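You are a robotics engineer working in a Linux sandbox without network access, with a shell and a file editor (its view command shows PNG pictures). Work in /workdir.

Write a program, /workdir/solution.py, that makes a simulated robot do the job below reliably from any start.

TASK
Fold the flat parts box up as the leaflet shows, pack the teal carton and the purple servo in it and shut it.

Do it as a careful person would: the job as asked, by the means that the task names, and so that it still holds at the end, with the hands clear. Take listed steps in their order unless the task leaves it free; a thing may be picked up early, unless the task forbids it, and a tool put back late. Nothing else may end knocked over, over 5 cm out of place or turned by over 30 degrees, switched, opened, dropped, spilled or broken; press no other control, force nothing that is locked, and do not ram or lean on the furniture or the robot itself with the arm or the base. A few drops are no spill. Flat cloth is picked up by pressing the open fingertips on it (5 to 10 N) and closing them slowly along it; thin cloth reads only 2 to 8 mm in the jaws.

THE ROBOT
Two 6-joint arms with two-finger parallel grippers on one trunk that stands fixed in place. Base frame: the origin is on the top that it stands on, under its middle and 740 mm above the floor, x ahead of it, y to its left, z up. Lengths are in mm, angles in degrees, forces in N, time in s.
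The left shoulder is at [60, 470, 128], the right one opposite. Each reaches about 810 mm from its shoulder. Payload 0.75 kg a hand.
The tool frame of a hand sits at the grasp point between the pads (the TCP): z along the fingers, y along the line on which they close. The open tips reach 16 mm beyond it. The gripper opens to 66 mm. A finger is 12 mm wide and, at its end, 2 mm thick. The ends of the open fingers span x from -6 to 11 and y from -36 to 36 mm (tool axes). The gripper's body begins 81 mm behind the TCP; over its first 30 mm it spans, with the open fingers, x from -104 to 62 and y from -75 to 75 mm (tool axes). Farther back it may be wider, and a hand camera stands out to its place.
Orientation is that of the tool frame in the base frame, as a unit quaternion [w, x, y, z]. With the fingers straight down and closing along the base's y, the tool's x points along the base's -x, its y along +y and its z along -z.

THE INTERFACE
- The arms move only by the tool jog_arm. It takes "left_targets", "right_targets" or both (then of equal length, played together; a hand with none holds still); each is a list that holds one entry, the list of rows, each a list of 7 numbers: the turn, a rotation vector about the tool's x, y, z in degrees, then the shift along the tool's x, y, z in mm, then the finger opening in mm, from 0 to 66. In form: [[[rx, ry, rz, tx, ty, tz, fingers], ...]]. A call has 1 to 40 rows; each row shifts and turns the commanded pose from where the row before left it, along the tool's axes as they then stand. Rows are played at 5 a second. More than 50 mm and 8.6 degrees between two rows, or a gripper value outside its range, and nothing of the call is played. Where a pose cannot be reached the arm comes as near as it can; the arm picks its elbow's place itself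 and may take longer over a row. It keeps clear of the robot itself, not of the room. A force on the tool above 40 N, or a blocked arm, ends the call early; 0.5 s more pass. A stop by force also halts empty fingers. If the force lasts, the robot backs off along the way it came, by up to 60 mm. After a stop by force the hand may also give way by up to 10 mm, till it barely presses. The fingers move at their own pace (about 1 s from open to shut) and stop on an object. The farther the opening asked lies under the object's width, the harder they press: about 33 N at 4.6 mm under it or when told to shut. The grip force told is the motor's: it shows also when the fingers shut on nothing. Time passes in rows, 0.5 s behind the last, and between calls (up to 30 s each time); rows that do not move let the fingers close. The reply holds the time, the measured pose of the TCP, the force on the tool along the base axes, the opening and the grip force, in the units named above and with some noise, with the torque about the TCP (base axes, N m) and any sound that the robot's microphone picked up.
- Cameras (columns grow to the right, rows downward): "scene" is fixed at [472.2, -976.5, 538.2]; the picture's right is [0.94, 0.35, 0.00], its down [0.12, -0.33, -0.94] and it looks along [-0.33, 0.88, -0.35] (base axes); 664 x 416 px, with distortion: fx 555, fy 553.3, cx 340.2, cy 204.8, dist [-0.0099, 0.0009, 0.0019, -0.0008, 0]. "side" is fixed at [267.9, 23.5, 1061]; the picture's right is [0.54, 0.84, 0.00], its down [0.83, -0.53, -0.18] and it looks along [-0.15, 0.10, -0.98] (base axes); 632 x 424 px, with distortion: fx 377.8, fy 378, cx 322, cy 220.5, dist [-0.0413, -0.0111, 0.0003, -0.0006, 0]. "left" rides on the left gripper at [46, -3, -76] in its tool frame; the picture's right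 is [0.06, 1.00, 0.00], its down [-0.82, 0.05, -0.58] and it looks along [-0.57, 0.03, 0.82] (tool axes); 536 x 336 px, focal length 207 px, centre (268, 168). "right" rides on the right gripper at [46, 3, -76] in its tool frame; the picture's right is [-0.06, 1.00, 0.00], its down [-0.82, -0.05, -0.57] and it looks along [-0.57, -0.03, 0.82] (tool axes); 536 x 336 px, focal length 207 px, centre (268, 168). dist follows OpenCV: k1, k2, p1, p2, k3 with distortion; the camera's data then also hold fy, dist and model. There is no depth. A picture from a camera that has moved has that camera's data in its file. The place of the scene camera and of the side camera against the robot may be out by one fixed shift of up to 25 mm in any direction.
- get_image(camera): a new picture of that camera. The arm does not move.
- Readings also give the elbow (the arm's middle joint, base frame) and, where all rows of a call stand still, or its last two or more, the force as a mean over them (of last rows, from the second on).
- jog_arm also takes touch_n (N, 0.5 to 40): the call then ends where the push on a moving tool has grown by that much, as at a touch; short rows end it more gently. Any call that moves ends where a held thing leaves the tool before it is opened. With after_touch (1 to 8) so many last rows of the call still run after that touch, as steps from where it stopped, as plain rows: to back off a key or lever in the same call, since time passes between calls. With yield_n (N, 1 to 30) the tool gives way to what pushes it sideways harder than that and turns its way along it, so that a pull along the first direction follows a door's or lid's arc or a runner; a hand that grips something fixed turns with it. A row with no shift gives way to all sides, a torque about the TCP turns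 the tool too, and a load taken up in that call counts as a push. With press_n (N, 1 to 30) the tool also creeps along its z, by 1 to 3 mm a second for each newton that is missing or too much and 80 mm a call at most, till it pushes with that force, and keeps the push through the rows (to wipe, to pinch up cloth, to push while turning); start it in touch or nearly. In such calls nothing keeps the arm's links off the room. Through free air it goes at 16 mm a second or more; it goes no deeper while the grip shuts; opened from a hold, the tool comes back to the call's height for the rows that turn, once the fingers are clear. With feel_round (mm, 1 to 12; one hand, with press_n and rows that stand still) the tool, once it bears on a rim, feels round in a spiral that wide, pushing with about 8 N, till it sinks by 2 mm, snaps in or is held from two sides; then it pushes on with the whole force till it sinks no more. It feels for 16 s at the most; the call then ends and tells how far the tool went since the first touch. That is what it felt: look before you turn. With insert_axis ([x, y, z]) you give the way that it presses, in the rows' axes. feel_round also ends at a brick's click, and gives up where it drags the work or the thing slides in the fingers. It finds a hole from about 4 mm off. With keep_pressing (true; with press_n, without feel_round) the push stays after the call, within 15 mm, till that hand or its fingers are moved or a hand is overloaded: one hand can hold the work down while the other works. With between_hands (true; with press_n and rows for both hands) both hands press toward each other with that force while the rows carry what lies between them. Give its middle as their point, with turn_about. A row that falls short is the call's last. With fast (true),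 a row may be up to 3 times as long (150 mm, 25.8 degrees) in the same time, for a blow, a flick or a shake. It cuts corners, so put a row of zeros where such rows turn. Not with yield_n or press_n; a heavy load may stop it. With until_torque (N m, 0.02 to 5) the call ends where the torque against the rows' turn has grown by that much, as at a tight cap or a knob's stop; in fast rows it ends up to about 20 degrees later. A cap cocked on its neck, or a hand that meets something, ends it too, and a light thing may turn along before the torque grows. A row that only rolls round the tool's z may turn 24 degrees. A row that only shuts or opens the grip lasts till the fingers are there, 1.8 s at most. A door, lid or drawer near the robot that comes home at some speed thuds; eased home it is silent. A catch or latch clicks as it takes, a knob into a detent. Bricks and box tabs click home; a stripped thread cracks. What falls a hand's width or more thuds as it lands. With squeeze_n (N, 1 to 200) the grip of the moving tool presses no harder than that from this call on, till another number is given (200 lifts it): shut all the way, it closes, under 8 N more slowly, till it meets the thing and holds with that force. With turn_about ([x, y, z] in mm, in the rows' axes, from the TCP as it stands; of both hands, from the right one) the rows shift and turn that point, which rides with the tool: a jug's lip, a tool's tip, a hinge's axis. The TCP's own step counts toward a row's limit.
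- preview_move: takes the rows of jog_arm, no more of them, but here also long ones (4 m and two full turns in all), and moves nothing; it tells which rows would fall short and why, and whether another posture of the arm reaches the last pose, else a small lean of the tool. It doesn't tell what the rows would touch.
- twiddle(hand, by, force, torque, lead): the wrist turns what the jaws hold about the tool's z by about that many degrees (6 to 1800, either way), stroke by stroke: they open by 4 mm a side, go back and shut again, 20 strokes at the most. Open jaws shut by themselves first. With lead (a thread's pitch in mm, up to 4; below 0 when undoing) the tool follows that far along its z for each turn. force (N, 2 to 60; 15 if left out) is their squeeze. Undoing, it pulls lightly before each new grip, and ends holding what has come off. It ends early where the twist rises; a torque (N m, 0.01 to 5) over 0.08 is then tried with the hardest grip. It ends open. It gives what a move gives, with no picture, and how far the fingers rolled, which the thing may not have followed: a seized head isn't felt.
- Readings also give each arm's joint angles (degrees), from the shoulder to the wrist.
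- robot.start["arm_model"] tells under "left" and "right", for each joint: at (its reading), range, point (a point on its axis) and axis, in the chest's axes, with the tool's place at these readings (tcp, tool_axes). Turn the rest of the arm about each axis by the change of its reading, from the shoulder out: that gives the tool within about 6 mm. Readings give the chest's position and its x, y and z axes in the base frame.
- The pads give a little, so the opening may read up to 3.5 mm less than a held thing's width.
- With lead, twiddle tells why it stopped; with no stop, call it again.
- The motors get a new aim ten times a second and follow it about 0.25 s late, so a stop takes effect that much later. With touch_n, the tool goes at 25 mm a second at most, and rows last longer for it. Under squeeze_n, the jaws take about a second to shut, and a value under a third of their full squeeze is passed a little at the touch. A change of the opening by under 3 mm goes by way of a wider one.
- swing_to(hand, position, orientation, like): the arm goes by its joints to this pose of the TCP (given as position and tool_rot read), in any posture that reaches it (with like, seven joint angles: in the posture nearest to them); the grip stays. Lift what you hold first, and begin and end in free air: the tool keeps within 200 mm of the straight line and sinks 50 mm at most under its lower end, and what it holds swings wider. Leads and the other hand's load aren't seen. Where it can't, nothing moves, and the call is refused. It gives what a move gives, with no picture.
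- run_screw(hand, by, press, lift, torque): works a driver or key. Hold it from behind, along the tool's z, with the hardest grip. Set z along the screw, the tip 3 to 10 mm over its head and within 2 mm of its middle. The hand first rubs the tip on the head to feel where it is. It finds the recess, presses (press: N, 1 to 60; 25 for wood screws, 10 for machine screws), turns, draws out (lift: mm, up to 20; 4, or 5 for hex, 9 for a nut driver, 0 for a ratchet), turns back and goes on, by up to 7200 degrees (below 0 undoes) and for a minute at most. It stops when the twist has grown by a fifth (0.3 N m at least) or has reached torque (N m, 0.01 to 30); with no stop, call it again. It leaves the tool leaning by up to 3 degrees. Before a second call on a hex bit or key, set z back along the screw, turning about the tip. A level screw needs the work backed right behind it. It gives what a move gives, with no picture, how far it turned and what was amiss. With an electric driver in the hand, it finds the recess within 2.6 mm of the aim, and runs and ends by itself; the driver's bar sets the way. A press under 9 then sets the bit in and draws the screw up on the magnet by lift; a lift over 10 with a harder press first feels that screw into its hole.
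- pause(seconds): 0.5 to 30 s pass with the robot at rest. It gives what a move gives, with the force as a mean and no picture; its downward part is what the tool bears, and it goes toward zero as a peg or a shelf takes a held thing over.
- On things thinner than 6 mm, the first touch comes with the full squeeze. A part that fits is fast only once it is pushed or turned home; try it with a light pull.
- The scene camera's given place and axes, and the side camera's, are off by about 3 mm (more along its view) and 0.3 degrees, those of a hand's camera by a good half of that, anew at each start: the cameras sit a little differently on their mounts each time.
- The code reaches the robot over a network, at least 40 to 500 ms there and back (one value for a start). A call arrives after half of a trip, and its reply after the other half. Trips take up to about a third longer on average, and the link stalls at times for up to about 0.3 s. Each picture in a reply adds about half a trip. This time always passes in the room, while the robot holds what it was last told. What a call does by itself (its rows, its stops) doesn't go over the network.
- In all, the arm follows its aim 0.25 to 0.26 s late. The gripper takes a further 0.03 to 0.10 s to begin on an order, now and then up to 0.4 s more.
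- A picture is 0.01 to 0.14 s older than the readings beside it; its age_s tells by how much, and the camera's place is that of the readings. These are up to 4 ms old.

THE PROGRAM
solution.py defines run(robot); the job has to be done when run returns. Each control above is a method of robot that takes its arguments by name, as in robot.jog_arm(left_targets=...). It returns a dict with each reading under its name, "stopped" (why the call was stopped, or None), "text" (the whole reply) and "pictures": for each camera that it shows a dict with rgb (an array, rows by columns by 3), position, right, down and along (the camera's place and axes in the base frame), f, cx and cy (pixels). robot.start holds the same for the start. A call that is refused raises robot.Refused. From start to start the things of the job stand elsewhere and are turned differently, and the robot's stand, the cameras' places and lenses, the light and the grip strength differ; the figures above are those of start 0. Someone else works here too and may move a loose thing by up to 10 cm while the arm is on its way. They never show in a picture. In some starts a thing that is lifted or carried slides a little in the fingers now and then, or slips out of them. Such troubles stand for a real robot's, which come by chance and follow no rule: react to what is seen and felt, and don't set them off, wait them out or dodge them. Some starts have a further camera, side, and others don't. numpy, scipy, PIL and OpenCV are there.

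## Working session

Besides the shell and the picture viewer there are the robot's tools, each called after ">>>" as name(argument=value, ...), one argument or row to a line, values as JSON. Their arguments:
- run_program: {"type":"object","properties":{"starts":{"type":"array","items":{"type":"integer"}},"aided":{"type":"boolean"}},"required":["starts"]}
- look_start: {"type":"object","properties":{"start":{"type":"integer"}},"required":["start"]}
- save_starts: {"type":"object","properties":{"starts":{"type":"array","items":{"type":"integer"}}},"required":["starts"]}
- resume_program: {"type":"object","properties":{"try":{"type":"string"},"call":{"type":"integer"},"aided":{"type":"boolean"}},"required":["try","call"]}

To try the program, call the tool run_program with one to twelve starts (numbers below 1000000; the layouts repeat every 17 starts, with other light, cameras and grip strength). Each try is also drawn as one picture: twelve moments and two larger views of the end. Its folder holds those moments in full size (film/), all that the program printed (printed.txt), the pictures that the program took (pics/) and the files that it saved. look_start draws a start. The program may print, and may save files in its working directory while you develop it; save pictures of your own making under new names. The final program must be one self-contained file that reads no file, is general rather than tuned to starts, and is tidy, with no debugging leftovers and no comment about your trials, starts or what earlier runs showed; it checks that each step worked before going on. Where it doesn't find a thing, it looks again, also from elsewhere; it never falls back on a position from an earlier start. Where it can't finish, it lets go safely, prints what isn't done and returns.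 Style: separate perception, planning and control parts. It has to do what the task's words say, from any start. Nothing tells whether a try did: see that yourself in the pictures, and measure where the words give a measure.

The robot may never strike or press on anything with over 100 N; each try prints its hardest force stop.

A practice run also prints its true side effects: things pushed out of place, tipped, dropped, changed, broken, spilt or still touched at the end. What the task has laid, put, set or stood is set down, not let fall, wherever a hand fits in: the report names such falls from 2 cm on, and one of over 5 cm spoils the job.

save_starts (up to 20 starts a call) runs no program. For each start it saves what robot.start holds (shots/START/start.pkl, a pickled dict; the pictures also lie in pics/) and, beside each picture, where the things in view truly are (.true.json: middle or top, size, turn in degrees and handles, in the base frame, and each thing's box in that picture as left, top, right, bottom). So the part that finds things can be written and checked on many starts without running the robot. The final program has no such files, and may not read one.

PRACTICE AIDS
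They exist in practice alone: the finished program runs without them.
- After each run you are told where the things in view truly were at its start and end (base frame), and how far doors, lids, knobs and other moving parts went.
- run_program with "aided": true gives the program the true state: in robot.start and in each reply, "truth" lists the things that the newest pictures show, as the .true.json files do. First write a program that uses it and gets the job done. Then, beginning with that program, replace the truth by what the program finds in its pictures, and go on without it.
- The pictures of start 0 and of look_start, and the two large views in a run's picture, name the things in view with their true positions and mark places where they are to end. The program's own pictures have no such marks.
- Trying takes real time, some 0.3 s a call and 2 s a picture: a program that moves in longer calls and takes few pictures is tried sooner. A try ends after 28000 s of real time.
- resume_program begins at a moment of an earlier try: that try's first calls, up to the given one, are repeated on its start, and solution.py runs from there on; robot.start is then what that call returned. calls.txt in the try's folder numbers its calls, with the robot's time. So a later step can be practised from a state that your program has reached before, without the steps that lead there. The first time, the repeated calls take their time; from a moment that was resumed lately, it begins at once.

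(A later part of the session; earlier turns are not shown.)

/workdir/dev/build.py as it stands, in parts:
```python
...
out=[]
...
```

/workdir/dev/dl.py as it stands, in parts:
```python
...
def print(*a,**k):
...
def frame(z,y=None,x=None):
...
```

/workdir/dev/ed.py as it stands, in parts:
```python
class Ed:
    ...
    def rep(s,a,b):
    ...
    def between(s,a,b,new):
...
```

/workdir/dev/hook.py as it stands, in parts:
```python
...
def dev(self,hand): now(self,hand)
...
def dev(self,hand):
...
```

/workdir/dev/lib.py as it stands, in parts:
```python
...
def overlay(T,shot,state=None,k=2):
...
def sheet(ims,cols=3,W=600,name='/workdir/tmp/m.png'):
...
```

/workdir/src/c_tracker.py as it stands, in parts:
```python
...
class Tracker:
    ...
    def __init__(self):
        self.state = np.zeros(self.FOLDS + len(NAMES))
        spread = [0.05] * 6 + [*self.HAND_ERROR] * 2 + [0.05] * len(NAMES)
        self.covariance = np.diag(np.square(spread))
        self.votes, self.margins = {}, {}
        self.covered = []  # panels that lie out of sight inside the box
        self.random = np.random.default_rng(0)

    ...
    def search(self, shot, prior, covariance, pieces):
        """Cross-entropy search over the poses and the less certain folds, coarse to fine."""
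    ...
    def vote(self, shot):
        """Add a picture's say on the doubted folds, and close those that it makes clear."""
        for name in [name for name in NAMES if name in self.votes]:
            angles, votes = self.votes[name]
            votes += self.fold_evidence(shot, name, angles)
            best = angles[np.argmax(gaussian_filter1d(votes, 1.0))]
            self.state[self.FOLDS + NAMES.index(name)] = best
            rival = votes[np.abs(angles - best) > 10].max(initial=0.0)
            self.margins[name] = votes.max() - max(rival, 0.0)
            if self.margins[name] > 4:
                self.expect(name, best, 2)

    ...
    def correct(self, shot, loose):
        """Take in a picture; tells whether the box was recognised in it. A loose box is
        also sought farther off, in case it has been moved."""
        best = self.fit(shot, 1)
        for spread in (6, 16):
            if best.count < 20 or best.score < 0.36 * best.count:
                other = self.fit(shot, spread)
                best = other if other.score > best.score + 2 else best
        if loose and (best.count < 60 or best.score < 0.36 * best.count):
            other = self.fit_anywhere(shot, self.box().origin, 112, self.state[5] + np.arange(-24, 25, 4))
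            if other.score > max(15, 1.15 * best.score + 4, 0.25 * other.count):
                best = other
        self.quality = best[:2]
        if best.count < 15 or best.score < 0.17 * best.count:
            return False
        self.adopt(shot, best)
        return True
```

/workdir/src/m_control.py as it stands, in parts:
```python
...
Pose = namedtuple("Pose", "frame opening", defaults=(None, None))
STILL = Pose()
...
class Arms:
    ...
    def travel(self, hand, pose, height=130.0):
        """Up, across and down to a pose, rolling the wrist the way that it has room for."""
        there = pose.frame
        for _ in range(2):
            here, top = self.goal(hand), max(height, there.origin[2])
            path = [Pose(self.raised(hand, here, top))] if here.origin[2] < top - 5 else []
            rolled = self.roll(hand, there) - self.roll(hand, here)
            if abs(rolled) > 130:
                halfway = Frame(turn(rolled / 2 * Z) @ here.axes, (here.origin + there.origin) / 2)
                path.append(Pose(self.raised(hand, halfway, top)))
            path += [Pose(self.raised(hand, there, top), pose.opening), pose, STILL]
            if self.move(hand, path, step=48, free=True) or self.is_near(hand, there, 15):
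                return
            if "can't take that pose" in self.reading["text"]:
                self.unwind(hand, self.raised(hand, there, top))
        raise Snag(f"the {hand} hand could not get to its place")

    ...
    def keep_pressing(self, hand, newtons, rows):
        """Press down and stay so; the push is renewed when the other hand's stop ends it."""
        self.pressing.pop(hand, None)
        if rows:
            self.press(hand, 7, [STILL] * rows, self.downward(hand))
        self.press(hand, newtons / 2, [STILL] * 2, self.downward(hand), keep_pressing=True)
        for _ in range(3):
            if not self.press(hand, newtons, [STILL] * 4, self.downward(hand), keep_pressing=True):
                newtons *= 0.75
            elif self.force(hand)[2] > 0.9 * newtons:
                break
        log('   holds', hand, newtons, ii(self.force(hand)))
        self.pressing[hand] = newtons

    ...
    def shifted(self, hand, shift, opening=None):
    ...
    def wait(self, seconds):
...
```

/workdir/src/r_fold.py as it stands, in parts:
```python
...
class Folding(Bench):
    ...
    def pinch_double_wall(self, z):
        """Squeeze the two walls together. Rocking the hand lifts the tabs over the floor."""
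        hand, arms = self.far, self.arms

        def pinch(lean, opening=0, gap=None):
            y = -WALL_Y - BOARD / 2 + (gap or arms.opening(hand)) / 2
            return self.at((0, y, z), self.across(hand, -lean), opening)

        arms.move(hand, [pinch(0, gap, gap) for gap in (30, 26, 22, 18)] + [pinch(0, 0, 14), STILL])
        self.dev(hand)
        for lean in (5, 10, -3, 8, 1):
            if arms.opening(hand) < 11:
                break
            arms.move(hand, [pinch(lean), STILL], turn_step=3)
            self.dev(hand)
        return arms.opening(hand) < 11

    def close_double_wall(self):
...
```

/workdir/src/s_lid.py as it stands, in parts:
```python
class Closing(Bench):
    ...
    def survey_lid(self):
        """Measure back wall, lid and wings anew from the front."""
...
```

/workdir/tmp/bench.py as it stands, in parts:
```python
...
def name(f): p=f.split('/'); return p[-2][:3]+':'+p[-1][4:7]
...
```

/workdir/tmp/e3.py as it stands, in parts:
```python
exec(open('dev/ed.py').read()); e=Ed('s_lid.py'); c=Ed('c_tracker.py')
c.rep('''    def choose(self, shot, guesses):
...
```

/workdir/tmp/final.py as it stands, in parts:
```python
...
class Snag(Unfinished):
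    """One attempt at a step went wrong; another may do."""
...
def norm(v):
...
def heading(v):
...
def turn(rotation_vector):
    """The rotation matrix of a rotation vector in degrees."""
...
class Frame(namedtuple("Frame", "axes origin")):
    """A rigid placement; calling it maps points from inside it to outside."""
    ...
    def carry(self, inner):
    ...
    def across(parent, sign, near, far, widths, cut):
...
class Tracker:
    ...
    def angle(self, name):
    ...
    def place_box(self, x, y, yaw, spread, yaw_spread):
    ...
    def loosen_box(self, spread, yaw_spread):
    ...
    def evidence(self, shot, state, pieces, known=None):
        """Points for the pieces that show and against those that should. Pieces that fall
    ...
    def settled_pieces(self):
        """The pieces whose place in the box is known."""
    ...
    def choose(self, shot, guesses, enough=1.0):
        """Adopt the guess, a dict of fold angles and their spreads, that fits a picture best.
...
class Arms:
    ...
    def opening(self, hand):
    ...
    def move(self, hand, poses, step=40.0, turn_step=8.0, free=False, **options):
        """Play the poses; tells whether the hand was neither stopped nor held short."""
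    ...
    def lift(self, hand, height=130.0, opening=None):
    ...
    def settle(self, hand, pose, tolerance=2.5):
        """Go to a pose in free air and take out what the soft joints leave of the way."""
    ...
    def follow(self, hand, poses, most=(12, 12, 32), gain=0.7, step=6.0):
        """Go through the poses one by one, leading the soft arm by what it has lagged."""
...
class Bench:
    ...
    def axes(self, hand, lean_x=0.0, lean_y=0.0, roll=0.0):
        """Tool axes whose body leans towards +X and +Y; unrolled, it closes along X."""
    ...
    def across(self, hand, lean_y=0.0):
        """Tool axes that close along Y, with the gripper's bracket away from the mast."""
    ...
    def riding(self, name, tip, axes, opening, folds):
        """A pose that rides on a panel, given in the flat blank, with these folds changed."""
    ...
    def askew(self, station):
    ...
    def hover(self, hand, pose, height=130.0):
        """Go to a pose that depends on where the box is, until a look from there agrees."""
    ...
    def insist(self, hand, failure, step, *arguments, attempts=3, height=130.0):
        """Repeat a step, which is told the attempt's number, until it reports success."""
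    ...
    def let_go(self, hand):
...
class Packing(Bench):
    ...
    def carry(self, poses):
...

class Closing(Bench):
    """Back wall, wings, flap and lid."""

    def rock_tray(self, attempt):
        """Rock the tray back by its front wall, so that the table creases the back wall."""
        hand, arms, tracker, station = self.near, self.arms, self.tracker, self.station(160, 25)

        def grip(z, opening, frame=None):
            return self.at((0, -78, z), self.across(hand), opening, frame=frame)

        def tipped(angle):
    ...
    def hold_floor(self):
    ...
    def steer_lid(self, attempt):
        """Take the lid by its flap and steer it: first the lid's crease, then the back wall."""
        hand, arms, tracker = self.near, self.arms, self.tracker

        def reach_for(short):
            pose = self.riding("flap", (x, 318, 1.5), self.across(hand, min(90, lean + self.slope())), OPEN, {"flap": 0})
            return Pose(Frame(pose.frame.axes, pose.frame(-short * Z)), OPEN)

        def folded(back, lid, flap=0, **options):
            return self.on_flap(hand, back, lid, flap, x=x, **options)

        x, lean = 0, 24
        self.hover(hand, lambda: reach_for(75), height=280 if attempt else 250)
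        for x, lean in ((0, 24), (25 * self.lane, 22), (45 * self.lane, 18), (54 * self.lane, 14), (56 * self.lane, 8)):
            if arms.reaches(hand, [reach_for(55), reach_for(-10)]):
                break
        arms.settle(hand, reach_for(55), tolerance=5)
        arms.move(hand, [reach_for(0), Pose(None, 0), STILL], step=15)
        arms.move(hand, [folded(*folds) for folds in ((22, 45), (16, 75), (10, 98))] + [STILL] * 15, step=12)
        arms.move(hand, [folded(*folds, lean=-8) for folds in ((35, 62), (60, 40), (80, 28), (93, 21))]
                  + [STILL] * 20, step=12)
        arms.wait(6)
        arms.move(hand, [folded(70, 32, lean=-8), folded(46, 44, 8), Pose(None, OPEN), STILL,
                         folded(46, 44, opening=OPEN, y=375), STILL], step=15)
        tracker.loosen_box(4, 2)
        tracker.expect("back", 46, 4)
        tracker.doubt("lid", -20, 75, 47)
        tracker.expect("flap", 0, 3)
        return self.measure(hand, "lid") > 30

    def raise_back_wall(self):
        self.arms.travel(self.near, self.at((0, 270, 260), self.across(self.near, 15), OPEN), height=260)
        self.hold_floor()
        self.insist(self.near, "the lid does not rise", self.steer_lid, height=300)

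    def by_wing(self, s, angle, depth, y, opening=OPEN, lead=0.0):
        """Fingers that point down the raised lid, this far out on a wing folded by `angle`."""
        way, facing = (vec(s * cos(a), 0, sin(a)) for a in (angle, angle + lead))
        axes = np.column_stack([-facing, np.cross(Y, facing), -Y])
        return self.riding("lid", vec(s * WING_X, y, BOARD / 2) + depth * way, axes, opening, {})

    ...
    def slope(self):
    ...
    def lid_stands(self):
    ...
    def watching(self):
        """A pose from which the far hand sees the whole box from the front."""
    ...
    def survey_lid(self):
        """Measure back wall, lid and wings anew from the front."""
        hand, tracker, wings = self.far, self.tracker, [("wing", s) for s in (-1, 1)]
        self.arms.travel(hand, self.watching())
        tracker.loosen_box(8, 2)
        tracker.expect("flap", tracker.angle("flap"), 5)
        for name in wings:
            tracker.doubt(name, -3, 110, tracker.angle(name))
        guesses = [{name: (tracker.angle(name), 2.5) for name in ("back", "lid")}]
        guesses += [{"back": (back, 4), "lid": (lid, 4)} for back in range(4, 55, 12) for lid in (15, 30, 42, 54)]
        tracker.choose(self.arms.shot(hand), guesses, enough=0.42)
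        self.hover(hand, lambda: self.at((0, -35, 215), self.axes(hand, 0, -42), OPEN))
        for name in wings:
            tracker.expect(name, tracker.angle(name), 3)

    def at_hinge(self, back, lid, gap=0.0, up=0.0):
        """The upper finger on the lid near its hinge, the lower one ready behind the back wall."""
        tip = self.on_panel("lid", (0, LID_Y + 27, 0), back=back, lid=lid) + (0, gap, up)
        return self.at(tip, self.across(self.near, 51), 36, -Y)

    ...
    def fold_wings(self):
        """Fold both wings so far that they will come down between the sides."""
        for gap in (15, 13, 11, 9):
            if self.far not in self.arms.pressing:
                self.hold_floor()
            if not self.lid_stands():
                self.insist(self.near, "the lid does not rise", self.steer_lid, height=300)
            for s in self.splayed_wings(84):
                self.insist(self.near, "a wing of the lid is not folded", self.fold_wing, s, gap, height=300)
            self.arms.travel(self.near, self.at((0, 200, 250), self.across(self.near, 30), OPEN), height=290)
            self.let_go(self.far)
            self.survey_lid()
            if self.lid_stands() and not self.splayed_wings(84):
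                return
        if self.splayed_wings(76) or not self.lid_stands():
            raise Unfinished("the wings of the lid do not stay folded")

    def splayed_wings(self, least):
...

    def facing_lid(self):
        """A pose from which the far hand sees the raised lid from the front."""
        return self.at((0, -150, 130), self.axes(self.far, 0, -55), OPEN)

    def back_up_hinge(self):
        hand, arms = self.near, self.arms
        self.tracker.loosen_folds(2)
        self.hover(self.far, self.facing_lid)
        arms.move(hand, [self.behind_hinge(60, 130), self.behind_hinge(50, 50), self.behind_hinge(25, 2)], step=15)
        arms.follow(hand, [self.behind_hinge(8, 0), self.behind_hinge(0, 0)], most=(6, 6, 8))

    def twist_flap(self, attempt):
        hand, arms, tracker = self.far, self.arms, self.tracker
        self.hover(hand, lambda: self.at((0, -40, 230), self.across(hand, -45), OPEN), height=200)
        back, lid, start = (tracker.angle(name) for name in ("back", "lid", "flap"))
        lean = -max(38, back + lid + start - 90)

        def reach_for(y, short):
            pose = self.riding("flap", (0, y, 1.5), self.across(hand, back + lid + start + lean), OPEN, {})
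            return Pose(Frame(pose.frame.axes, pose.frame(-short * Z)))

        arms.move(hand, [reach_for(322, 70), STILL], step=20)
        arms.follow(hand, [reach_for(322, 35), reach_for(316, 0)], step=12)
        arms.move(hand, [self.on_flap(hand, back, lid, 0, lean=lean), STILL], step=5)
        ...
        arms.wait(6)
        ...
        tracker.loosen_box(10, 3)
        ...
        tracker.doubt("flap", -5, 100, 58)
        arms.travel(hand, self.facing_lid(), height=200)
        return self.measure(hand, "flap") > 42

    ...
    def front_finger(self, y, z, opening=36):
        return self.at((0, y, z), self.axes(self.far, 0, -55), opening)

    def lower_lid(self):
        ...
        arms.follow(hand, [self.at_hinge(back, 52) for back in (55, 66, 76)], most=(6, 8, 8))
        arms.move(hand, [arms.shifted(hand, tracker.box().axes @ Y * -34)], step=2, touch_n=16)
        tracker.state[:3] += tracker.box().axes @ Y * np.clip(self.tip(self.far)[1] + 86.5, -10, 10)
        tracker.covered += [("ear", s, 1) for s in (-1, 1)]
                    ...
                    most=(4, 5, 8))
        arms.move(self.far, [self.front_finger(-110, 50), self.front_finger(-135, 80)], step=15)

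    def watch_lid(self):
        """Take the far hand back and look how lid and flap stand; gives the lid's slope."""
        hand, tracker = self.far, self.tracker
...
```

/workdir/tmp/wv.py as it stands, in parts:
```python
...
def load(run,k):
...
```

```bash
cd /workdir; for s in 88 90 87; do W=210 dev/C 082_start$s bend_flap; done
```

```text
# 082_start88
== bend_flap call 538 t1017
 L83l 103/206 (156 -17 180) T(156 -20 178) w+=96/100
 >back_u1973 t1031 back=40 lid=45 flap=2 w-=93 w+=96 (1 144 51) F(4 7 0) g36/0 lean(1 52) T(156 -20 2 178 0)
 L84l 61/128 (158 -15 180) T(156 -20 178) e+-~85 w+=96/100
 >twist_1987 t1043 back=40 lid=45 flap=2 w-=93 w+=96 (0 146 214) F(4 -16 -5) g66/0 lean(-0 -38) T(156 -20 2 178 0)
 >twist_1989 t1045 back=36 lid=54 flap=37 w-=93 w+=96 (0 132 198) F(-4 21 4) g2/30 lean(-0 -37) T(155 -26 2 178 0)
 >twist_1991 t1049 back=26 lid=70 flap=94 w-=93 w+=96 (-1 122 197) F(0 -6 7) g2/30 lean(-0 -76) T(156 -25 2 178 0)
 L85l 100/195 (153 -28 181) T(154 -25 179) lid=49/44 flap=54/61[1] w+=96/100
== lower_lid call 558 t1064
 >lower_2015 t1075 back=61 lid=59 w-=93 w+=96 (-2 92 68) F(1 8 1) g36/0 lean(1 52) T(154 -21 2 179 0)
 >lower_2017 t1080 back=87 lid=56 flap=54 w-=93 w+=93 (-3 57 67) F(3 10 1) g36/1 lean(1 52) T(155 -20 2 179 0)
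 front finger (1 -82 47)
 >lower_2027 t1088 back=84 lid=61 flap=54 w-=93 w+=93 (-1 37 75) F(1 7 -0) g64/0 lean(1 40) T(155 -12 2 178 0)
== tuck_flap call 573 t1088
 choose [('(2 171)', '(46 46 60)'), ('(9 155)', '(72 55 64)'), ('(10 147)', '(86 50 63)'), ('(30 84)', '(92 63 57)'), ('(30 82)', '(89 68 54)'), ('(29 87)', '(85 72 57)'), ('(29 93)', '(85 72 102)'), ('(28 108)
 C86l (155 -51 181) T(155 -12 178) back=84/89 lid=61/68 flap=54/54
 >watch_2038 t1091 back=84 lid=61 flap=54 w-=93 w+=93 (1 -160 160) F(3 -6 -3) g66/0 lean(0 -40) T(155 -11 2 178 0)
 L87l LOST 5/34 (155 -51 181) T(155 -11 178) e+-~85 back=84/89 lid=61/68 w+=93/100
 L88l LOST 4/38 (155 -51 181) T(155 -11 178) back=84/89 lid=61/68 w+=93/100
 L89l LOST 6/64 (155 -51 181) T(155 -11 178) back=84/89 lid=61/68 w+=93/100
 L90l 45/96 (161 -10 181) T(156 -11 178) flap=54/48 w+=93/100
 L91l 13/35 (161 -10 181) T(156 -11 178) flap=54/47 w+=93/100
 >push_f2056 t1123 back=86 lid=72 flap=54 w-=93 w+=93 (1 -56 108) F(-3 13 0) g54/0 lean(-0 -2) T(156 -11 2 178 0)
 >push_f2058 t1128 back=86 lid=77 flap=100 w-=93 w+=93 (1 -47 93) F(-2 7 -0) g37/2 lean(-1 -39) T(158 -14 2 177 0)
 >push_f2060 t1132 back=87 lid=80 flap=94 w-=93 w+=93 (-1 -50 83) F(-1 3 1) g38/0 lean(-0 -48) T(159 -14 2 176 0)
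 >push_f2062 t1135 back=87 lid=80 flap=94 w-=93 w+=93 (-0 -61 79) F(1 -8 -1) g45/0 lean(-0 -26) T(159 -14 2 176 0)
 choose [('(31 186)', '(44 48 65)'), ('(27 154)', '(70 52 60)'), ('(30 173)', '(84 46 60)'), ('(27 99)', '(90 61 62)'), ('(38 114)', '(92 68 64)'), ('(37 109)', '(89 73 59)'), ('(48 114)', '(93 74 99)'), ('(48 
 C92l (161 -17 181) T(159 -13 176) back=87/93 lid=81/74 flap=94/99
 >watch_2038 t1141 back=87 lid=81 flap=94 w-=93 w+=93 (-0 -144 155) F(-4 10 1) g66/0 lean(0 -43) T(159 -13 2 176 0)
== shut_lid call 604 t1141
 >press_2075 t1156 back=88 lid=90 flap=90 w-=92 w+=93 (-1 -58 63) F(-0 0 6) g36/0 lean(0 -26) T(159 -13 2 176 0)
 choose [('(16 176)', '(45 45 54)'), ('(25 153)', '(71 54 61)'), ('(24 118)', '(91 54 60)'), ('(25 121)', '(88 59 60)'), ('(30 93)', '(91 70 60)'), ('(30 97)', '(88 73 58)'), ('(35 109)', '(91 78 100)'), ('(54 
 C93l (161 -15 180) T(158 -13 176) back=88/91 lid=90/88 flap=89/88
 >watch_2038 t1168 back=88 lid=90 flap=89 w-=92 w+=93 (3 -132 165) F(-5 8 2) g66/0 lean(1 -40) T(158 -13 2 176 0)
 >shut_l2085 t1168 back=88 lid=90 flap=89 w-=92 w+=93 (3 -132 165) F(-5 8 2) g66/0 lean(1 -40) T(158 -13 2 176 0)
== end call 618 t1168
 peek scene ('(158 -13 2 176)', 0) back=88 lid=90 top=81 flap=89 front=90 inner=98 w+=93 w-=92
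# 082_start90
== bend_flap call 428 t724
 L63r 91/189 (156 15 2) T(149 12 3) back=40/36 flap=-4/1 w-=95/101
 >back_u1973 t736 back=40 lid=48 flap=-4 w-=95 w+=94 (0 144 49) F(-2 6 0) g36/0 lean(-1 52) T(149 12 2 3 0)
 L64r 61/131 (157 14 2) T(149 12 3) e--~87 flap=-4/0 w-=95/101
 >twist_1987 t746 back=40 lid=48 flap=-4 w-=95 w+=94 (2 144 213) F(-4 -17 -5) g66/0 lean(-0 -38) T(149 12 2 3 0)
 >twist_1989 t748 back=36 lid=58 flap=32 w-=95 w+=94 (2 127 200) F(4 20 5) g2/29 lean(0 -37) T(148 25 2 3 0)
 >twist_1991 t751 back=37 lid=61 flap=96 w-=95 w+=94 (-4 116 192) F(-4 -10 7) g2/29 lean(1 -74) T(148 29 2 2 0)
 L65r 89/193 (152 30 2) T(149 25 2) front=90/85 flap=54/55[3] w-=95/102
== lower_lid call 448 t766
 >lower_2015 t774 back=68 lid=55 w-=95 w+=94 (-0 92 69) F(-2 8 3) g36/0 lean(-1 52) T(149 27 2 2 0)
 >lower_2017 t778 back=90 lid=58 flap=54 w-=95 w+=92 (2 59 69) F(-1 9 3) g36/0 lean(-1 52) T(150 27 2 2 0)
 front finger (2 -82 47)
 >lower_2027 t785 back=84 lid=60 flap=54 w-=95 w+=92 (-0 36 75) F(-1 6 1) g64/0 lean(-1 40) T(149 8 2 3 0)
== tuck_flap call 463 t785
 choose [('(-10 180)', '(45 46 60)'), ('(6 147)', '(73 56 65)'), ('(32 92)', '(94 58 60)'), ('(39 107)', '(90 62 59)'), ('(31 89)', '(87 67 60)'), ('(7 92)', '(90 77 60)'), ('(16 91)', '(90 79 102)'), ('(11 108
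 C66r (152 57 3) T(150 7 3) back=84/90 lid=60/62 flap=54/59
 >watch_2038 t787 back=84 lid=60 flap=54 w-=95 w+=92 (-6 -162 160) F(-4 -7 -5) g66/0 lean(-1 -39) T(150 6 2 3 0)
 L67r LOST 3/35 (152 57 3) T(150 5 3) e--~87 back=83/90 lid=60/62 flap=54/59 w-=95/101
 L68r LOST 3/37 (152 57 3) T(150 5 3) back=83/90 flap=54/59 w-=95/101
 L69r LOST 6/53 (152 57 3) T(150 5 3) back=83/90 flap=54/59 w-=95/101
 L70r 46/101 (170 -7 2) T(150 4 3) lid=60/55 w-=95/101
 L71r 32/68 (168 -5 2) T(150 4 3) lid=60/55 w-=95/101
 >push_f2056 t814 back=86 lid=72 flap=56 w-=95 (-1 -55 107) F(4 13 0) g52/0 lean(-0 -7) T(150 6 2 3 0)
 >push_f2058 t818 back=86 lid=74 flap=94 w-=95 (-1 -46 97) F(3 4 2) g38/1 lean(0 -40) T(153 8 2 6 0)
 >push_f2060 t821 back=87 lid=80 flap=94 w-=95 (1 -48 79) F(-1 3 4) g38/0 lean(-0 -48) T(155 8 2 7 0)
 >push_f2062 t824 back=87 lid=82 flap=94 w-=94 (1 -61 75) F(-4 -9 1) g46/0 lean(-0 -26) T(153 -5 2 5 0)
 choose [('(9 167)', '(45 48 60)'), ('(20 154)', '(69 52 59)'), ('(18 151)', '(82 44 56)'), ('(17 131)', '(86 57 60)'), ('(40 110)', '(89 68 60)'), ('(27 84)', '(86 76 59)'), ('(46 102)', '(92 77 100)'), ('(46 
 C72r (166 -9 4) T(152 -7 5) back=87/92 lid=82/77 flap=94/100
 >watch_2038 t829 back=87 lid=82 flap=94 w-=94 (-3 -126 162) F(4 9 0) g66/0 lean(-2 -43) T(152 -7 2 5 0)
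== shut_lid call 494 t829
 >press_2075 t841 back=88 lid=93 flap=87 w-=94 (0 -56 62) F(1 2 6) g36/0 lean(-1 -26) T(152 -6 2 5 0)
 choose [('(8 181)', '(45 46 60)'), ('(18 163)', '(69 52 62)'), ('(28 149)', '(84 47 60)'), ('(20 124)', '(86 58 60)'), ('(22 75)', '(90 70 62)'), ('(31 90)', '(87 74 61)'), ('(40 103)', '(88 79 100)'), ('(55 1
 C73r (166 -16 4) T(152 -7 5) back=88/87 lid=94/91 flap=86/88
 >watch_2038 t851 back=88 lid=94 flap=86 w-=94 (0 -125 172) F(5 7 2) g66/0 lean(-0 -40) T(152 -7 2 5 0)
 >shut_l2085 t851 back=88 lid=94 flap=86 w-=94 (0 -125 172) F(5 7 2) g66/0 lean(-0 -40) T(152 -7 2 5 0)
== end call 508 t851
 peek scene ('(152 -7 2 5)', 0) top=81 back=88 lid=94 front=90 inner=98 flap=86 w-=94
# 082_start87
== bend_flap call 406 t692
 L59l 117/212 (154 -17 175) T(153 -20 176) back~34 w+=94/100
 >back_u1973 t705 back=38 lid=49 flap=2 w-=93 w+=94 (-0 144 49) F(2 7 -0) g36/0 lean(1 52) T(153 -20 2 176 0)
 L60l 70/133 (154 -16 175) T(153 -20 176) e+-~86 back=38/34 w+=94/100
 >twist_1987 t715 back=38 lid=49 flap=2 w-=93 w+=94 (-0 141 211) F(3 -13 -3) g66/0 lean(-0 -38) T(153 -20 2 176 0)
 >twist_1989 t717 back=39 lid=61 flap=27 w-=93 w+=94 (1 125 195) F(-6 19 3) g2/33 lean(-0 -36) T(150 -39 2 177 0)
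 >twist_1991 t720 back=40 lid=64 flap=93 w-=93 w+=94 (-1 114 190) F(1 -8 7) g2/33 lean(0 -73) T(149 -43 2 175 0)
 L61l 107/199 (151 -37 175) T(149 -40 175) back=40/36 lid=54/54 flap=49/52[1] w+=94/100
== lower_lid call 426 t735
 >lower_2015 t743 back=58 lid=61 w-=93 w+=94 (-2 92 69) F(1 13 4) g36/0 lean(1 52) T(149 -36 2 175 0)
 !434 stopped in row 7 (right hand): the force on the tool changed
#434 lower_lid2016 N (-3 80 72) lag(0 0 0) F(-3 -3 -2) g36 q(67 -14 152 120 16 -41) stopped in row 7 (right hand): the force on the tool changed by as muc
 >lower_2017 t745 back=68 lid=55 w-=93 w+=94 (-3 80 72) F(-3 -3 -2) g36/0 lean(1 53) T(149 -35 2 175 0)
 front finger (-1 -84 46)
 >lower_2027 t752 back=82 lid=56 flap=49 w-=93 w+=92 (-1 63 72) F(0 8 -1) g64/0 lean(0 39) T(149 -35 2 175 0)
== tuck_flap call 441 t752
 choose [('(42 189)', '(44 46 60)'), ('(64 160)', '(73 56 60)'), ('(78 155)', '(87 50 52)'), ('(78 155)', '(84 54 49)'), ('(53 127)', '(82 62 53)'), ('(24 99)', '(89 77 60)'), ('(35 103)', '(91 79 100)'), ('(32
 C62l (148 -31 175) T(149 -35 175) back=82/87 lid=56/50 flap=49/52
 >watch_2038 t754 back=82 lid=56 flap=49 w-=93 w+=92 (-2 -130 165) F(4 -6 -3) g66/0 lean(0 -41) T(148 -35 2 175 0)
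 L63l 39/79 (147 -32 174) T(148 -35 175) e+-~86 back=82/87 lid=56/50 w+=92/99
 !448 stopped in row 6 (left hand): the held thing left the tool; 
#448 push_flap_in2055 F (-2 -52 142) lag(0 0 0) F(-3 8 1) g57 q(78 17 80 2 79 72) stopped in row 6 (left hand): the held thing left the tool; the comman
 >push_f2056 t768 back=86 lid=74 flap=43 w-=92 w+=91 (1 -56 103) F(-4 11 1) g54/0 lean(-0 -5) T(150 -45 2 174 0)
 >push_f2058 t772 back=86 lid=75 flap=80 w-=92 w+=91 (1 -48 95) F(-4 9 -1) g38/1 lean(-0 -40) T(150 -48 2 175 0)
 >push_f2060 t775 back=87 lid=79 flap=75 w-=92 w+=91 (-0 -50 87) F(1 -10 10) g38/0 lean(-0 -48) T(150 -50 2 175 0)
 >push_f2062 t777 back=88 lid=83 flap=54 w-=92 w+=91 (-1 -63 74) F(3 -9 -1) g46/0 lean(-0 -26) T(150 -50 2 175 0)
 choose [('(47 188)', '(47 49 60)'), ('(53 180)', '(67 50 61)'), ('(65 132)', '(90 53 58)'), ('(63 132)', '(86 57 54)'), ('(41 99)', '(92 67 62)'), ('(32 98)', '(87 76 58)'), ('(46 115)', '(89 75 101)'), ('(47 
 C64l (149 -39 174) T(151 -45 174) back=83/90 lid=60/53 flap=54/58
 >watch_2038 t783 back=83 lid=60 flap=54 w-=92 w+=91 (7 -144 164) F(-4 9 0) g66/0 lean(-0 -41) T(151 -45 2 174 0)
 L65l 15/37 (148 -41 174) T(151 -45 174) top=83/79 inner=96/97 back=83/90 lid=60/53 flap=54/57 w+=91/99
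 >push_f2056 t798 back=85 lid=70 flap=55 w-=92 w+=91 (2 -59 106) F(-5 15 2) g52/0 lean(-0 -7) T(151 -47 2 175 0)
 >push_f2058 t802 back=86 lid=73 flap=103 w-=92 w+=91 (1 -50 95) F(-3 7 -1) g35/1 lean(-1 -43) T(151 -48 2 174 0)
 >push_f2060 t804 back=86 lid=77 flap=101 w-=92 w+=91 (-1 -53 85) F(0 -2 5) g36/0 lean(-0 -51) T(152 -49 2 174 0)
 >push_f2062 t807 back=87 lid=79 flap=94 w-=92 w+=91 (-2 -63 78) F(4 -8 1) g46/0 lean(0 -26) T(152 -49 2 174 0)
 choose [('(34 169)', '(44 48 65)'), ('(28 150)', '(69 52 58)'), ('(33 95)', '(93 54 65)'), ('(31 91)', '(89 59 64)'), ('(40 103)', '(90 68 61)'), ('(41 104)', '(86 72 60)'), ('(53 107)', '(89 76 99)'), ('(51 1
 C66l (150 -38 173) T(151 -47 174) back=87/89 lid=80/76 flap=94/99
 >watch_2038 t812 back=87 lid=80 flap=94 w-=92 w+=91 (5 -127 170) F(-3 7 1) g66/0 lean(0 -39) T(151 -47 2 174 0)
== shut_lid call 484 t812
 >press_2075 t824 back=88 lid=93 flap=87 w-=92 w+=91 (0 -58 63) F(-0 2 6) g36/0 lean(0 -26) T(151 -49 2 174 0)
 choose [('(20 188)', '(43 45 52)'), ('(28 161)', '(74 53 61)'), ('(34 152)', '(88 46 57)'), ('(28 129)', '(87 57 59)'), ('(36 93)', '(92 69 60)'), ('(36 93)', '(89 73 59)'), ('(47 113)', '(90 79 100)'), ('(63 
 C67l (150 -41 173) T(151 -48 174) back=88/90 lid=94/89 flap=-99/88
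 >watch_2038 t834 back=88 lid=94 w-=92 w+=91 (3 -137 166) F(-6 8 1) g66/0 lean(-0 -40) T(151 -48 2 174 0)
 >shut_l2085 t834 back=88 lid=94 w-=92 w+=91 (3 -137 166) F(-6 8 1) g66/0 lean(-0 -40) T(151 -48 2 174 0)
== end call 499 t834
 peek scene ('(151 -48 2 174)', 0) top=83 back=88 lid=94 front=90 inner=96 w+=91 w-=92
```

```bash
cd /workdir; cat tmp/wv.py | head -30; cat > tmp/t1.py <<'E'
__name__='x'; exec(open('/workdir/tmp/wv.py').read())
import re
folds = [(45, 46, 60), (68, 50, 60)] + [(86, lid, 60) for lid in (49, 57, 65, 73)]+[(86, 73, 100), (87, 81, 94), (88, 90, 88)]
ims=[]
for run,k in(('082_start88',86),('082_start90',66)):
  for dy,lo in((0,0),(-12,0),(-12,7),(-20,7)):
    T,s=load(run,k); T.state[:3]+=T.box().axes@Y*dy; T.loosen_box(lo,0); p=T.state[[0,1,5]].copy(); t=time.time()
    T.choose(s,[{"back": (b, 3), "lid": (l, 3), "flap": (f, 5)} for b,l,f in folds])
    print(run,p,T.state[[0,1,5]],[round(T.angle(n)) for n in('back','lid','flap')],T.evidence(s,T.state,T.settled_pieces()),T.state[T.ERROR[s.hand]],round(time.time()-t,1))
    if dy in(0,-20): ims.append(overlay(T,s))
sheet(ims,2,800)
E
python3 tmp/t1.py | grep -v choose
```

```text
exec(open('/workdir/dev/lib.py').read())
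log=print
def ii(v): return '('+' '.join('%.0f'%a for a in v)+')'
def load(run,k):
    d=pickle.load(open(glob.glob(f'/workdir/runs/{run}*')[0]+f'/shot{k:03d}.pkl','rb'))
    T=Tracker(); T.state,T.covariance=[a.copy() for a in d['prior']]; T.votes=d['votes']; T.covered=d['cov']
    s=Shot(d['cam'],d['pic'],d['r'],list(d['me'])); s.truth=d['truth']
    return T,s
if __name__=='__main__':
  for run,k in (('079',22),('079',24),('079',23),('079',12),('073_start75',68),('073_start75',70),('073_start82',57),('073_start82',59),('079',5),('079',9)):
    T,s=load(run,k); b,ang=truth_of(s.truth)
    for w in(-1,1): T.doubt(('wing',w),30,115,90)
    keep={w:T.votes['wing',w][1] for w in(-1,1)}; A=T.votes['wing',1][0]
    T.correct(s,True)
    print(run,k,ii(T.quality),[(ang.get(('wing',w)),round(T.angle(('wing',w))),round(T.margins['wing',w],1)) for w in(-1,1)])
    for w in(-1,1): print('    ',ii(keep[w][20:54:2]))
  print('    ',ii(A[20:54:2]))
082_start88 [153.5 -32.2 180.7] [160.7 -58.1 179.4] [88, 68, 57] (29.344235426845096, 84) [-2.8  0.2 -4.6  1.6 -0.7  4.2] 2.1
082_start88 [153.3 -20.2 180.7] [155.6  -9.1 180.9] [90, 53, 57] (48.28785423464127, 121) [-2.5 -3.9  3.5 -0.3 -1.   3.9] 2.0
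082_start88 [153.3 -20.2 180.7] [155.9  -6.9 181.2] [90, 53, 57] (48.69797476033647, 122) [-2.2 -2.5  3.6 -0.1 -0.8  3.9] 2.1
082_start88 [153.2 -12.2 180.7] [155.3  -5.8 181.3] [90, 53, 56] (48.35215091825813, 122) [-2.2 -2.2  3.1  0.  -0.8  3.9] 2.2
082_start90 [152.   34.1   1.9] [158.   23.3   1.5] [86, 69, 62] (37.93804112278568, 99) [ 0.6  5.5 14.   3.1  0.4 -2.9] 2.1
082_start90 [152.4  22.1   1.9] [155.   11.5   1.8] [86, 57, 55] (47.6399416603374, 121) [ 1.2  5.4  7.2  0.8  0.7 -3. ] 2.1
082_start90 [152.4  22.1   1.9] [155.5   9.9   1.8] [86, 57, 55] (47.660300024288865, 121) [ 1.5  4.3  7.3  0.6  0.6 -2.9] 2.1
082_start90 [152.7  14.1   1.9] [155.5   8.3   1.8] [89, 53, 56] (49.74706850744823, 125) [ 1.5  3.8  7.2  0.4  0.5 -2.9] 2.1
```

```bash
cd /workdir; cat dev/ed.py; cat > tmp/e1.py <<'E'
exec(open('dev/ed.py').read())
e=Ed('s_lid.py')
e.between('    def rock_tray(self, attempt):','        arms.move(hand, [tipped(a) for a in range(7, 85, 7)], step=20)','''    def on_front_wall(self, hand, z, opening, frame=None):
        return self.at((0, -78, z), self.across(hand), opening, frame=frame)

    def fetch_tray(self, hand, height):
        """Grip the tray by its front wall and bring it to the middle of the table."""
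        arms, station = self.arms, self.station(*MIDDLE)
        self.hover(hand, lambda: self.on_front_wall(hand, 115, OPEN), height=height)
        arms.settle(hand, self.on_front_wall(hand, 80, 36))
        arms.follow(hand, [self.on_front_wall(hand, 27, 36)], step=15)
        arms.move(hand, [Pose(None, 0), STILL])
        self.dev(hand)
        if not 4 < arms.opening(hand) < 16 or self.tip(hand)[2] > 45:
            arms.move(hand, [Pose(None, 36), STILL])
            raise Snag("the fingers missed the front wall")
        arms.follow(hand, [self.on_front_wall(hand, 28, 0, station)] * 2, step=15)
        self.tracker.place_box(*station.origin[:2], heading(station.axes[:, 0]), 6, 3)

    def tray_is_centred(self):
        station = self.station(*MIDDLE)
        return abs(self.askew(station)) < 6 and norm((station.origin - self.tracker.box().origin)[:2]) < 25

    def centre_tray(self, attempt):
        self.fetch_tray(self.far, 130)
        self.arms.move(self.far, [Pose(None, 36), STILL])
        self.arms.lift(self.far, 130, OPEN)
        self.survey_lid()
        return attempt > 0 or self.tray_is_centred()

    def rock_tray(self, attempt):
        """Rock the tray back by its front wall, so that the table creases the back wall."""
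        hand, arms, tracker = self.near, self.arms, self.tracker

        def tipped(angle):
            axes = turn(-angle * X)
            tray = self.station(*MIDDLE).carry(Frame(axes, WALL_Y * Y - axes @ (WALL_Y * Y)))
            return self.on_front_wall(hand, 26, 0, tray)

        self.fetch_tray(hand, 200 if attempt else 115)
''')
E
sed -n 1,12p dev/ed.py >/dev/null
```

```text
class Ed:
    def __init__(s,name): s.p='/workdir/src/'+name; s.s=open(s.p).read()
    def rep(s,a,b):
        assert s.s.count(a)==1,(s.s.count(a),a); s.s=s.s.replace(a,b); open(s.p,'w').write(s.s)
    def between(s,a,b,new):
        assert s.s.count(a)==1,(s.s.count(a),a)
        i=s.s.index(a); j=s.s.index(b,i+1) if b else len(s.s); s.s=s.s[:i]+new+s.s[j:]; open(s.p,'w').write(s.s)
```

```bash
cd /workdir; cat >> tmp/e1.py <<'E'
e.rep('''

class Closing(Bench):''','''

MIDDLE = (160, 25)  # the station where both hands reach the lid


class Closing(Bench):''')
e.between('        def reach_for(short):\n            pose = self.riding("flap", (x, 318','        def folded(back','''        def reach_for(short):
            angle = min(90, lean + self.slope())
            tool = self.riding("flap", (x, 318, 1.5), self.across(hand, angle), OPEN, {"flap": 0}).frame
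            deeper = np.clip(tool(Z * TIP)[2] - 16, 0, 23 * (1 - sin(angle)))
            return Pose(Frame(tool.axes, tool((deeper - short) * Z)), OPEN)

        def over_crease():
            tool = reach_for(0).frame
            bent = folded(tracker.angle("back"), tracker.angle("lid"), y=318, lean=min(lean, 90 - self.slope()))
            return Pose(Frame(tool.axes, vec(*bent.frame.origin[:2], tool.origin[2])))

        def check_grip():
            if arms.opening(hand) < 1:
                arms.move(hand, [Pose(None, OPEN), STILL])
                raise Snag("the flap is not in the fingers")

''')
e.rep('''[reach_for(55), reach_for(-10)]''','''[reach_for(55), reach_for(-8)]''')
e.rep('''        arms.move(hand, [reach_for(0), Pose(None, 0), STILL], step=15)
        self.dev(hand)
''','''        arms.move(hand, [reach_for(0), over_crease(), Pose(None, 0), STILL], step=15)
        self.dev(hand)
        check_grip()
''')
e.rep('''[STILL] * 15, step=12)
        self.dev(hand)
''','''[STILL] * 15, step=12)
        self.dev(hand)
        check_grip()
''')
e.rep('''        arms.wait(6)
        arms.move(hand, [folded(70''','''        check_grip()
        arms.wait(6)
        arms.move(hand, [folded(70''')
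e.between('    def raise_back_wall(self):','    def by_wing','''    def raise_lid(self, attempt):
        if attempt:
            self.review_lid()
            if self.lid_stands():
                return True
        if self.far not in self.arms.pressing:
            self.hold_floor()
        return self.steer_lid(attempt)

    def raise_back_wall(self):
        self.arms.travel(self.near, self.at((0, 270, 260), self.across(self.near, 15), OPEN), height=260)
        self.insist(self.near, "the lid does not rise", self.raise_lid, attempts=4, height=300)

''')
e.rep('for lid in (15, 30, 42, 54)]','\n                    for lid in range(-10, 56, 13)]')
e.rep('for back in range(4, 55, 12) \n','for back in range(4, 55, 12)\n')
e.rep('''    def at_hinge(self''','''    def review_lid(self):
        """Take both hands off, measure the lid and put the tray back if it has been shoved."""
        self.arms.travel(self.near, self.at((0, 200, 250), self.across(self.near, 30), OPEN), height=290)
        self.let_go(self.far)
        self.survey_lid()
        if not self.tray_is_centred():
            self.insist(self.far, "the tray cannot be put straight", self.centre_tray)

    def at_hinge(self''')
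e.between('''            if self.far not in self.arms.pressing:
                self.hold_floor()
            if not self.lid_stands():''','            if self.lid_stands() and not','''            if not self.lid_stands():
                self.insist(self.near, "the lid does not rise", self.raise_lid, height=300)
            if self.far not in self.arms.pressing:
                self.hold_floor()
            for s in self.splayed_wings(84):
                self.insist(self.near, "a wing of the lid is not folded", self.fold_wing, s, gap, height=300)
            self.review_lid()
''')
e.between('    def facing_lid(self):','    def back_up_hinge','')
e.rep('self.hover(self.far, self.facing_lid)','self.hover(self.far, self.watching)')
e.rep('arms.travel(hand, self.facing_lid(), height=200)','arms.travel(hand, self.watching(), height=200)')
e.rep('''        return self.at((0, y, z), self.axes(self.far, 0, -55), opening)''','''        """Low and from the front; turned so that the far wrist does not come to lie straight."""
        turned = np.clip(self.askew(self.station(*MIDDLE)) * self.lane, 0, 10) * self.lane
        return self.at((0, y, z), turn(turned * Z) @ self.axes(self.far, 0, -55), opening)''')
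e.rep('''        arms.move(hand, [arms.shifted(hand, tracker.box().axes @ Y * -34)], step=2, touch_n=16)
''','''        for _ in range(3):
            rest = self.tip(hand)[1] - 58
            if rest < 9 or arms.move(hand, [arms.shifted(hand, tracker.box().axes @ Y * -rest)], step=2, touch_n=16):
                break
''')
e.rep('''self.front_finger(-135, 80)], step=15)
''','''self.front_finger(-135, 80)], step=15)
        tracker.state[:3] += tracker.box().axes @ Y * (self.tip(hand, Y)[1] - wall - 4)
        tracker.loosen_box(6, 1)
''')
e=Ed('m_control.py')
e.rep('''            if "can't take that pose" in self.reading["text"]:
''','''            if "can't take that pose" in self.reading["text"] or abs(self.reading[hand + "_joint angles"][4]) > 100:
''')
E
python3 tmp/e1.py; python3 -c "exec(open('dev/hook.py').read())"; rm -f log.txt; for s in 91 95; do echo "#$s"; sed -n '/== advance/,/== tip_tray/p' runs/082_start$s/log.txt | sed 's/  */ /g' | cut -c1-175; done
```

```text
#91
== advance call 346 t525
 carried (1 15 31)
 L59r 53/109 (162 124 -1) T(167 125 0) top=1/7
== tuck_inner_wall call 356 t542
 L60r 71/149 (162 125 -1) T(166 123 -1) s+=92/92 e+-=88/87
 >tip_in1681 t562 front=90 top=68 inner=12 (1 -63 66) F(-1 -16 1) g51/0 lean(-1 -16) T(166 122 2 0 0)
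 !373 stopped in row 2 (right hand): the held thing left the tool;
#373 tip_inner_wall1682 F (-4 -65 33) lag(0 0 0) F(1 8 3) g42 q(80 35 74 -1 62 81) stopped in row 2 (right hand): the held thing left the tool; the comma
 !374 stopped in row 2 (right hand): the held thing left the tool;
#374 tip_inner_wall1682 F (-2 -66 33) lag(0 0 0) F(0 6 1) g41 q(79 35 74 -1 62 80) stopped in row 2 (right hand): the held thing left the tool; the comma
 >tip_in1684 t567 front=90 top=97 inner=35 (-2 -66 33) F(0 6 1) g41/2 lean(-0 -10) T(166 124 2 1 0)
 >close_1707 t570 front=90 top=98 inner=52 (-1 -71 21) F(-2 -8 2) g38/1 lean(-0 -1) T(166 122 2 0 0)
 >pinch_1695 t572 s-=89 s+=91 e--=90 e+-=90 front=89 top=80 inner=87 (2 -74 21) F(4 17 2) g18/30 lean(-0 -0) T(167 124 2 1 0)
 >pinch_1700 t574 s-=89 s+=91 e--=90 e+-=90 front=90 top=70 inner=109 (2 -77 21) F(2 6 6) g10/32 lean(-0 -4) T(166 126 2 1 0)
 >close_1712 t576 front=90 top=69 inner=109 (2 -77 21) F(2 6 5) g10/6 lean(-1 -4) T(166 126 2 1 0)
 choose [('(76 173)', '(89 80 100)'), ('(57 131)', '(41 28 65)'), ('(56 146)', '(70 58 47)')]
 C61r (165 122 -0) T(166 125 1) front=90/89 top=70/80 inner=109/100
 L62r 71/166 (166 123 -0) T(166 124 1) front=90/89 top=70/80 inner=108/100
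 >seat_t1740 t599 front=90 top=69 inner=108 (-1 -75 64) F(1 2 25) g66/0 lean(-1 -11) T(166 124 2 1 0)
 L63r 77/167 (166 123 -0) T(166 124 1) top=70/80 inner=107/100
 >seat_t1740 t610 front=90 top=70 inner=108 (23 -74 64) F(0 3 27) g66/0 lean(-1 -11) T(166 125 2 1 0)
 L64r 65/148 (166 123 -0) T(166 124 1) top=70/80 inner=107/100
 >seat_t1740 t621 front=90 top=69 inner=107 (-22 -75 64) F(0 1 27) g66/0 lean(-0 -11) T(167 124 2 1 0)
 L65r 53/114 (165 123 -0) T(167 124 1) top=70/80 inner=106/100
 >tip_in1681 t635 front=90 top=69 inner=107 (10 -54 51) F(-1 -23 3) g49/4 lean(-1 -15) T(169 130 2 4 0)
 >tip_in1684 t640 front=87 top=67 inner=78 (-5 -72 29) F(-1 -6 2) g39/0 lean(-0 -9) T(166 125 2 1 0)
 >close_1707 t643 front=88 top=70 inner=83 (1 -71 20) F(-3 -13 1) g38/0 lean(-0 -0) T(166 125 2 1 0)
 >pinch_1695 t645 s-=90 s+=91 e--=90 e+-=90 front=90 top=71 inner=110 (4 -77 16) F(1 4 3) g8/33 lean(-0 -0) T(166 127 2 2 0)
 >close_1712 t647 front=90 top=71 inner=109 (4 -77 16) F(4 12 4) g9/7 lean(-0 -0) T(166 127 2 2 0)
 choose [('(77 173)', '(90 80 100)'), ('(59 131)', '(40 28 65)'), ('(57 147)', '(70 58 48)')]
 C66r (168 121 -1) T(166 125 1) front=90/90 top=78/80 inner=102/100
 L67r 73/167 (168 121 -1) T(166 125 1) top=78/80 inner=102/100
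 SOUND heard: click, click
#454 seat_tabs1739 F (-1 -76 62) lag(-1 1 4) F(1 8 12) g66 heard: click, click
 >seat_t1740 t664 front=90 top=81 inner=98 (-1 -76 62) F(1 8 12) g66/0 lean(-0 -9) T(166 124 2 1 0)
== tip_tray call 456 t666
#95
== advance call 207 t356
 carried (-0 -12 26)
 L33l 57/111 (159 -124 181) T(160 -130 -179) top=12/7
== tuck_inner_wall call 217 t373
 L34l 77/158 (159 -126 182) T(160 -128 -178) s-=92/92 front=43/49 top=11/-0
 >tip_in1681 t392 front=90 top=67 inner=12 (-2 -64 66) F(1 -15 2) g52/0 lean(0 -18) T(160 -128 2 -178 0)
 >tip_in1684 t397 front=90 top=98 inner=41 (3 -70 28) F(1 -10 2) g36/2 lean(0 -9) T(160 -128 2 -179 0)
 >close_1707 t400 front=90 top=98 inner=51 (2 -72 19) F(2 -14 2) g39/1 lean(-0 -1) T(160 -128 2 -179 0)
 >pinch_1695 t402 s-=91 s+=90 e--=90 e+-=90 front=90 top=83 inner=82 (1 -76 17) F(-1 9 6) g21/29 lean(-0 0) T(160 -128 2 -179 0)
 >pinch_1700 t404 s-=91 s+=90 e--=90 e+-=90 front=90 top=71 inner=102 (1 -78 18) F(1 -9 7) g14/31 lean(-0 -4) T(160 -129 2 -179 0)
 >pinch_1700 t406 s-=91 s+=90 e--=90 e+-=90 front=90 top=70 inner=109 (1 -80 17) F(-2 6 9) g11/32 lean(-0 -9) T(160 -129 2 -179 0)
 >close_1712 t407 front=90 top=71 inner=108 (1 -79 17) F(-0 -1 5) g12/7 lean(-0 -9) T(160 -129 2 -179 0)
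 choose [('(84 179)', '(90 80 100)'), ('(59 136)', '(41 39 71)'), ('(61 152)', '(68 56 46)')]
 C35l (160 -125 181) T(160 -128 -179) front=90/90 top=70/80 inner=109/100
 L36l 84/178 (160 -125 181) T(160 -128 -179) e--=90/88 e+-=90/87 front=90/90 top=70/80 inner=108/100
 >seat_t1740 t429 front=90 top=69 inner=108 (0 -76 60) F(-1 3 26) g66/0 lean(0 -11) T(160 -128 1 -179 0)
 L37l 72/158 (160 -125 181) T(160 -128 -179) top=70/80 inner=108/100
 >seat_t1740 t440 front=90 top=69 inner=108 (22 -77 60) F(0 1 26) g66/0 lean(-0 -11) T(160 -128 1 -179 0)
 L38l 81/175 (160 -125 181) T(160 -128 -179) top=70/80 inner=107/100
 >seat_t1740 t452 front=90 top=70 inner=107 (-23 -77 60) F(-2 4 27) g66/0 lean(0 -11) T(160 -128 1 -179 0)
 L39l 61/118 (160 -125 181) T(160 -128 -179) top=70/80 inner=106/100
 >tip_in1681 t466 front=90 top=69 inner=107 (-6 -55 53) F(2 -25 6) g50/5 lean(-0 -14) T(162 -132 2 179 0)
 >tip_in1684 t471 front=86 top=51 inner=90 (4 -68 32) F(0 -2 3) g38/2 lean(-0 -10) T(162 -131 2 179 0)
 >close_1707 t474 front=88 top=70 inner=86 (1 -73 19) F(2 -16 -1) g38/0 lean(-0 -1) T(162 -131 2 179 0)
 >pinch_1695 t476 s-=91 s+=90 e--=90 e+-=90 front=90 top=70 inner=111 (1 -76 18) F(-2 10 9) g8/30 lean(-0 0) T(162 -131 2 179 0)
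 >close_1712 t477 front=90 top=71 inner=109 (1 -76 18) F(1 -3 5) g9/7 lean(-0 0) T(162 -131 2 179 0)
 choose [('(83 173)', '(90 80 100)'), ('(55 135)', '(40 40 73)'), ('(59 144)', '(67 55 43)')]
 C40l (164 -127 180) T(162 -131 179) front=90/90 top=78/80 inner=101/100
 L41l 83/171 (164 -127 179) T(162 -131 179) top=78/80 inner=101/100
 SOUND heard: click, click
#314 seat_tabs1739 F (0 -76 58) lag(-0 2 4) F(-2 9 12) g66 heard: click, click
 >seat_t1740 t495 front=90 top=81 inner=98 (0 -76 58) F(-2 9 12) g66/0 lean(0 -9) T(161 -131 2 179 0)
== tip_tray call 316 t497
```

```bash
cd /workdir; cat > tmp/e2.py <<'E'
exec(open('dev/ed.py').read())
e=Ed('r_fold.py')
e.rep('''            if arms.opening(hand) < 11:
                break''','''            if arms.opening(hand) < 9.2:
                break''')
e.rep('return arms.opening(hand) < 11\n','return arms.opening(hand) < 11.5\n')
e=Ed('c_tracker.py')
e.rep('        self.votes, self.margins = {}, {}\n','        self.votes = {}  # for each doubted fold: the angles in question and their points\n        self.margins = {}  # dev\n')
e.rep('''max(rival, 0.0)
            if self.margins[name] > 4:''','''max(rival, 0.0)  # dev
            if votes.max() > rival + 4:''')
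e.rep('self.quality = best[:2]\n','self.quality = best[:2]  # dev\n')
E
python3 tmp/e2.py; cat > dev/unused.py <<'E'
import ast,re,sys
t=open(sys.argv[1]).read(); m=ast.parse(t)
for n in ast.walk(m):
    if isinstance(n,(ast.FunctionDef,ast.ClassDef)) and len(re.findall(r'\b'+n.name+r'\b',t))<2: print('unused def',n.name)
    if isinstance(n,ast.FunctionDef):
        st={x.id for x in ast.walk(n) if isinstance(x,ast.Name) and isinstance(x.ctx,ast.Store)}|{a.arg for a in n.args.args}
        ld={x.id for x in ast.walk(n) if isinstance(x,ast.Name) and isinstance(x.ctx,ast.Load)}
        u=st-ld-{'_','self','attempt'}
        if u: print(n.name,u)
for n in m.body:
    if isinstance(n,ast.Assign):
        for x in ast.walk(n.targets[0]):
            if isinstance(x,ast.Name) and len(re.findall(r'\b'+x.id+r'\b',t))<2: print('unused const',x.id)
for c in m.body:
    if isinstance(c,ast.ClassDef):
        for f in c.body:
            if isinstance(f,ast.FunctionDef) and not f.name.startswith('__') and not re.search(r'\.'+f.name+r'\b',t): print('unused method',f.name)
E
python3 dev/build.py; python3 dev/unused.py solution.py; python3 -c "import solution"
```

```text
2129 lines; longest 122
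unused def run
unused def __call__
unused const WALL
```

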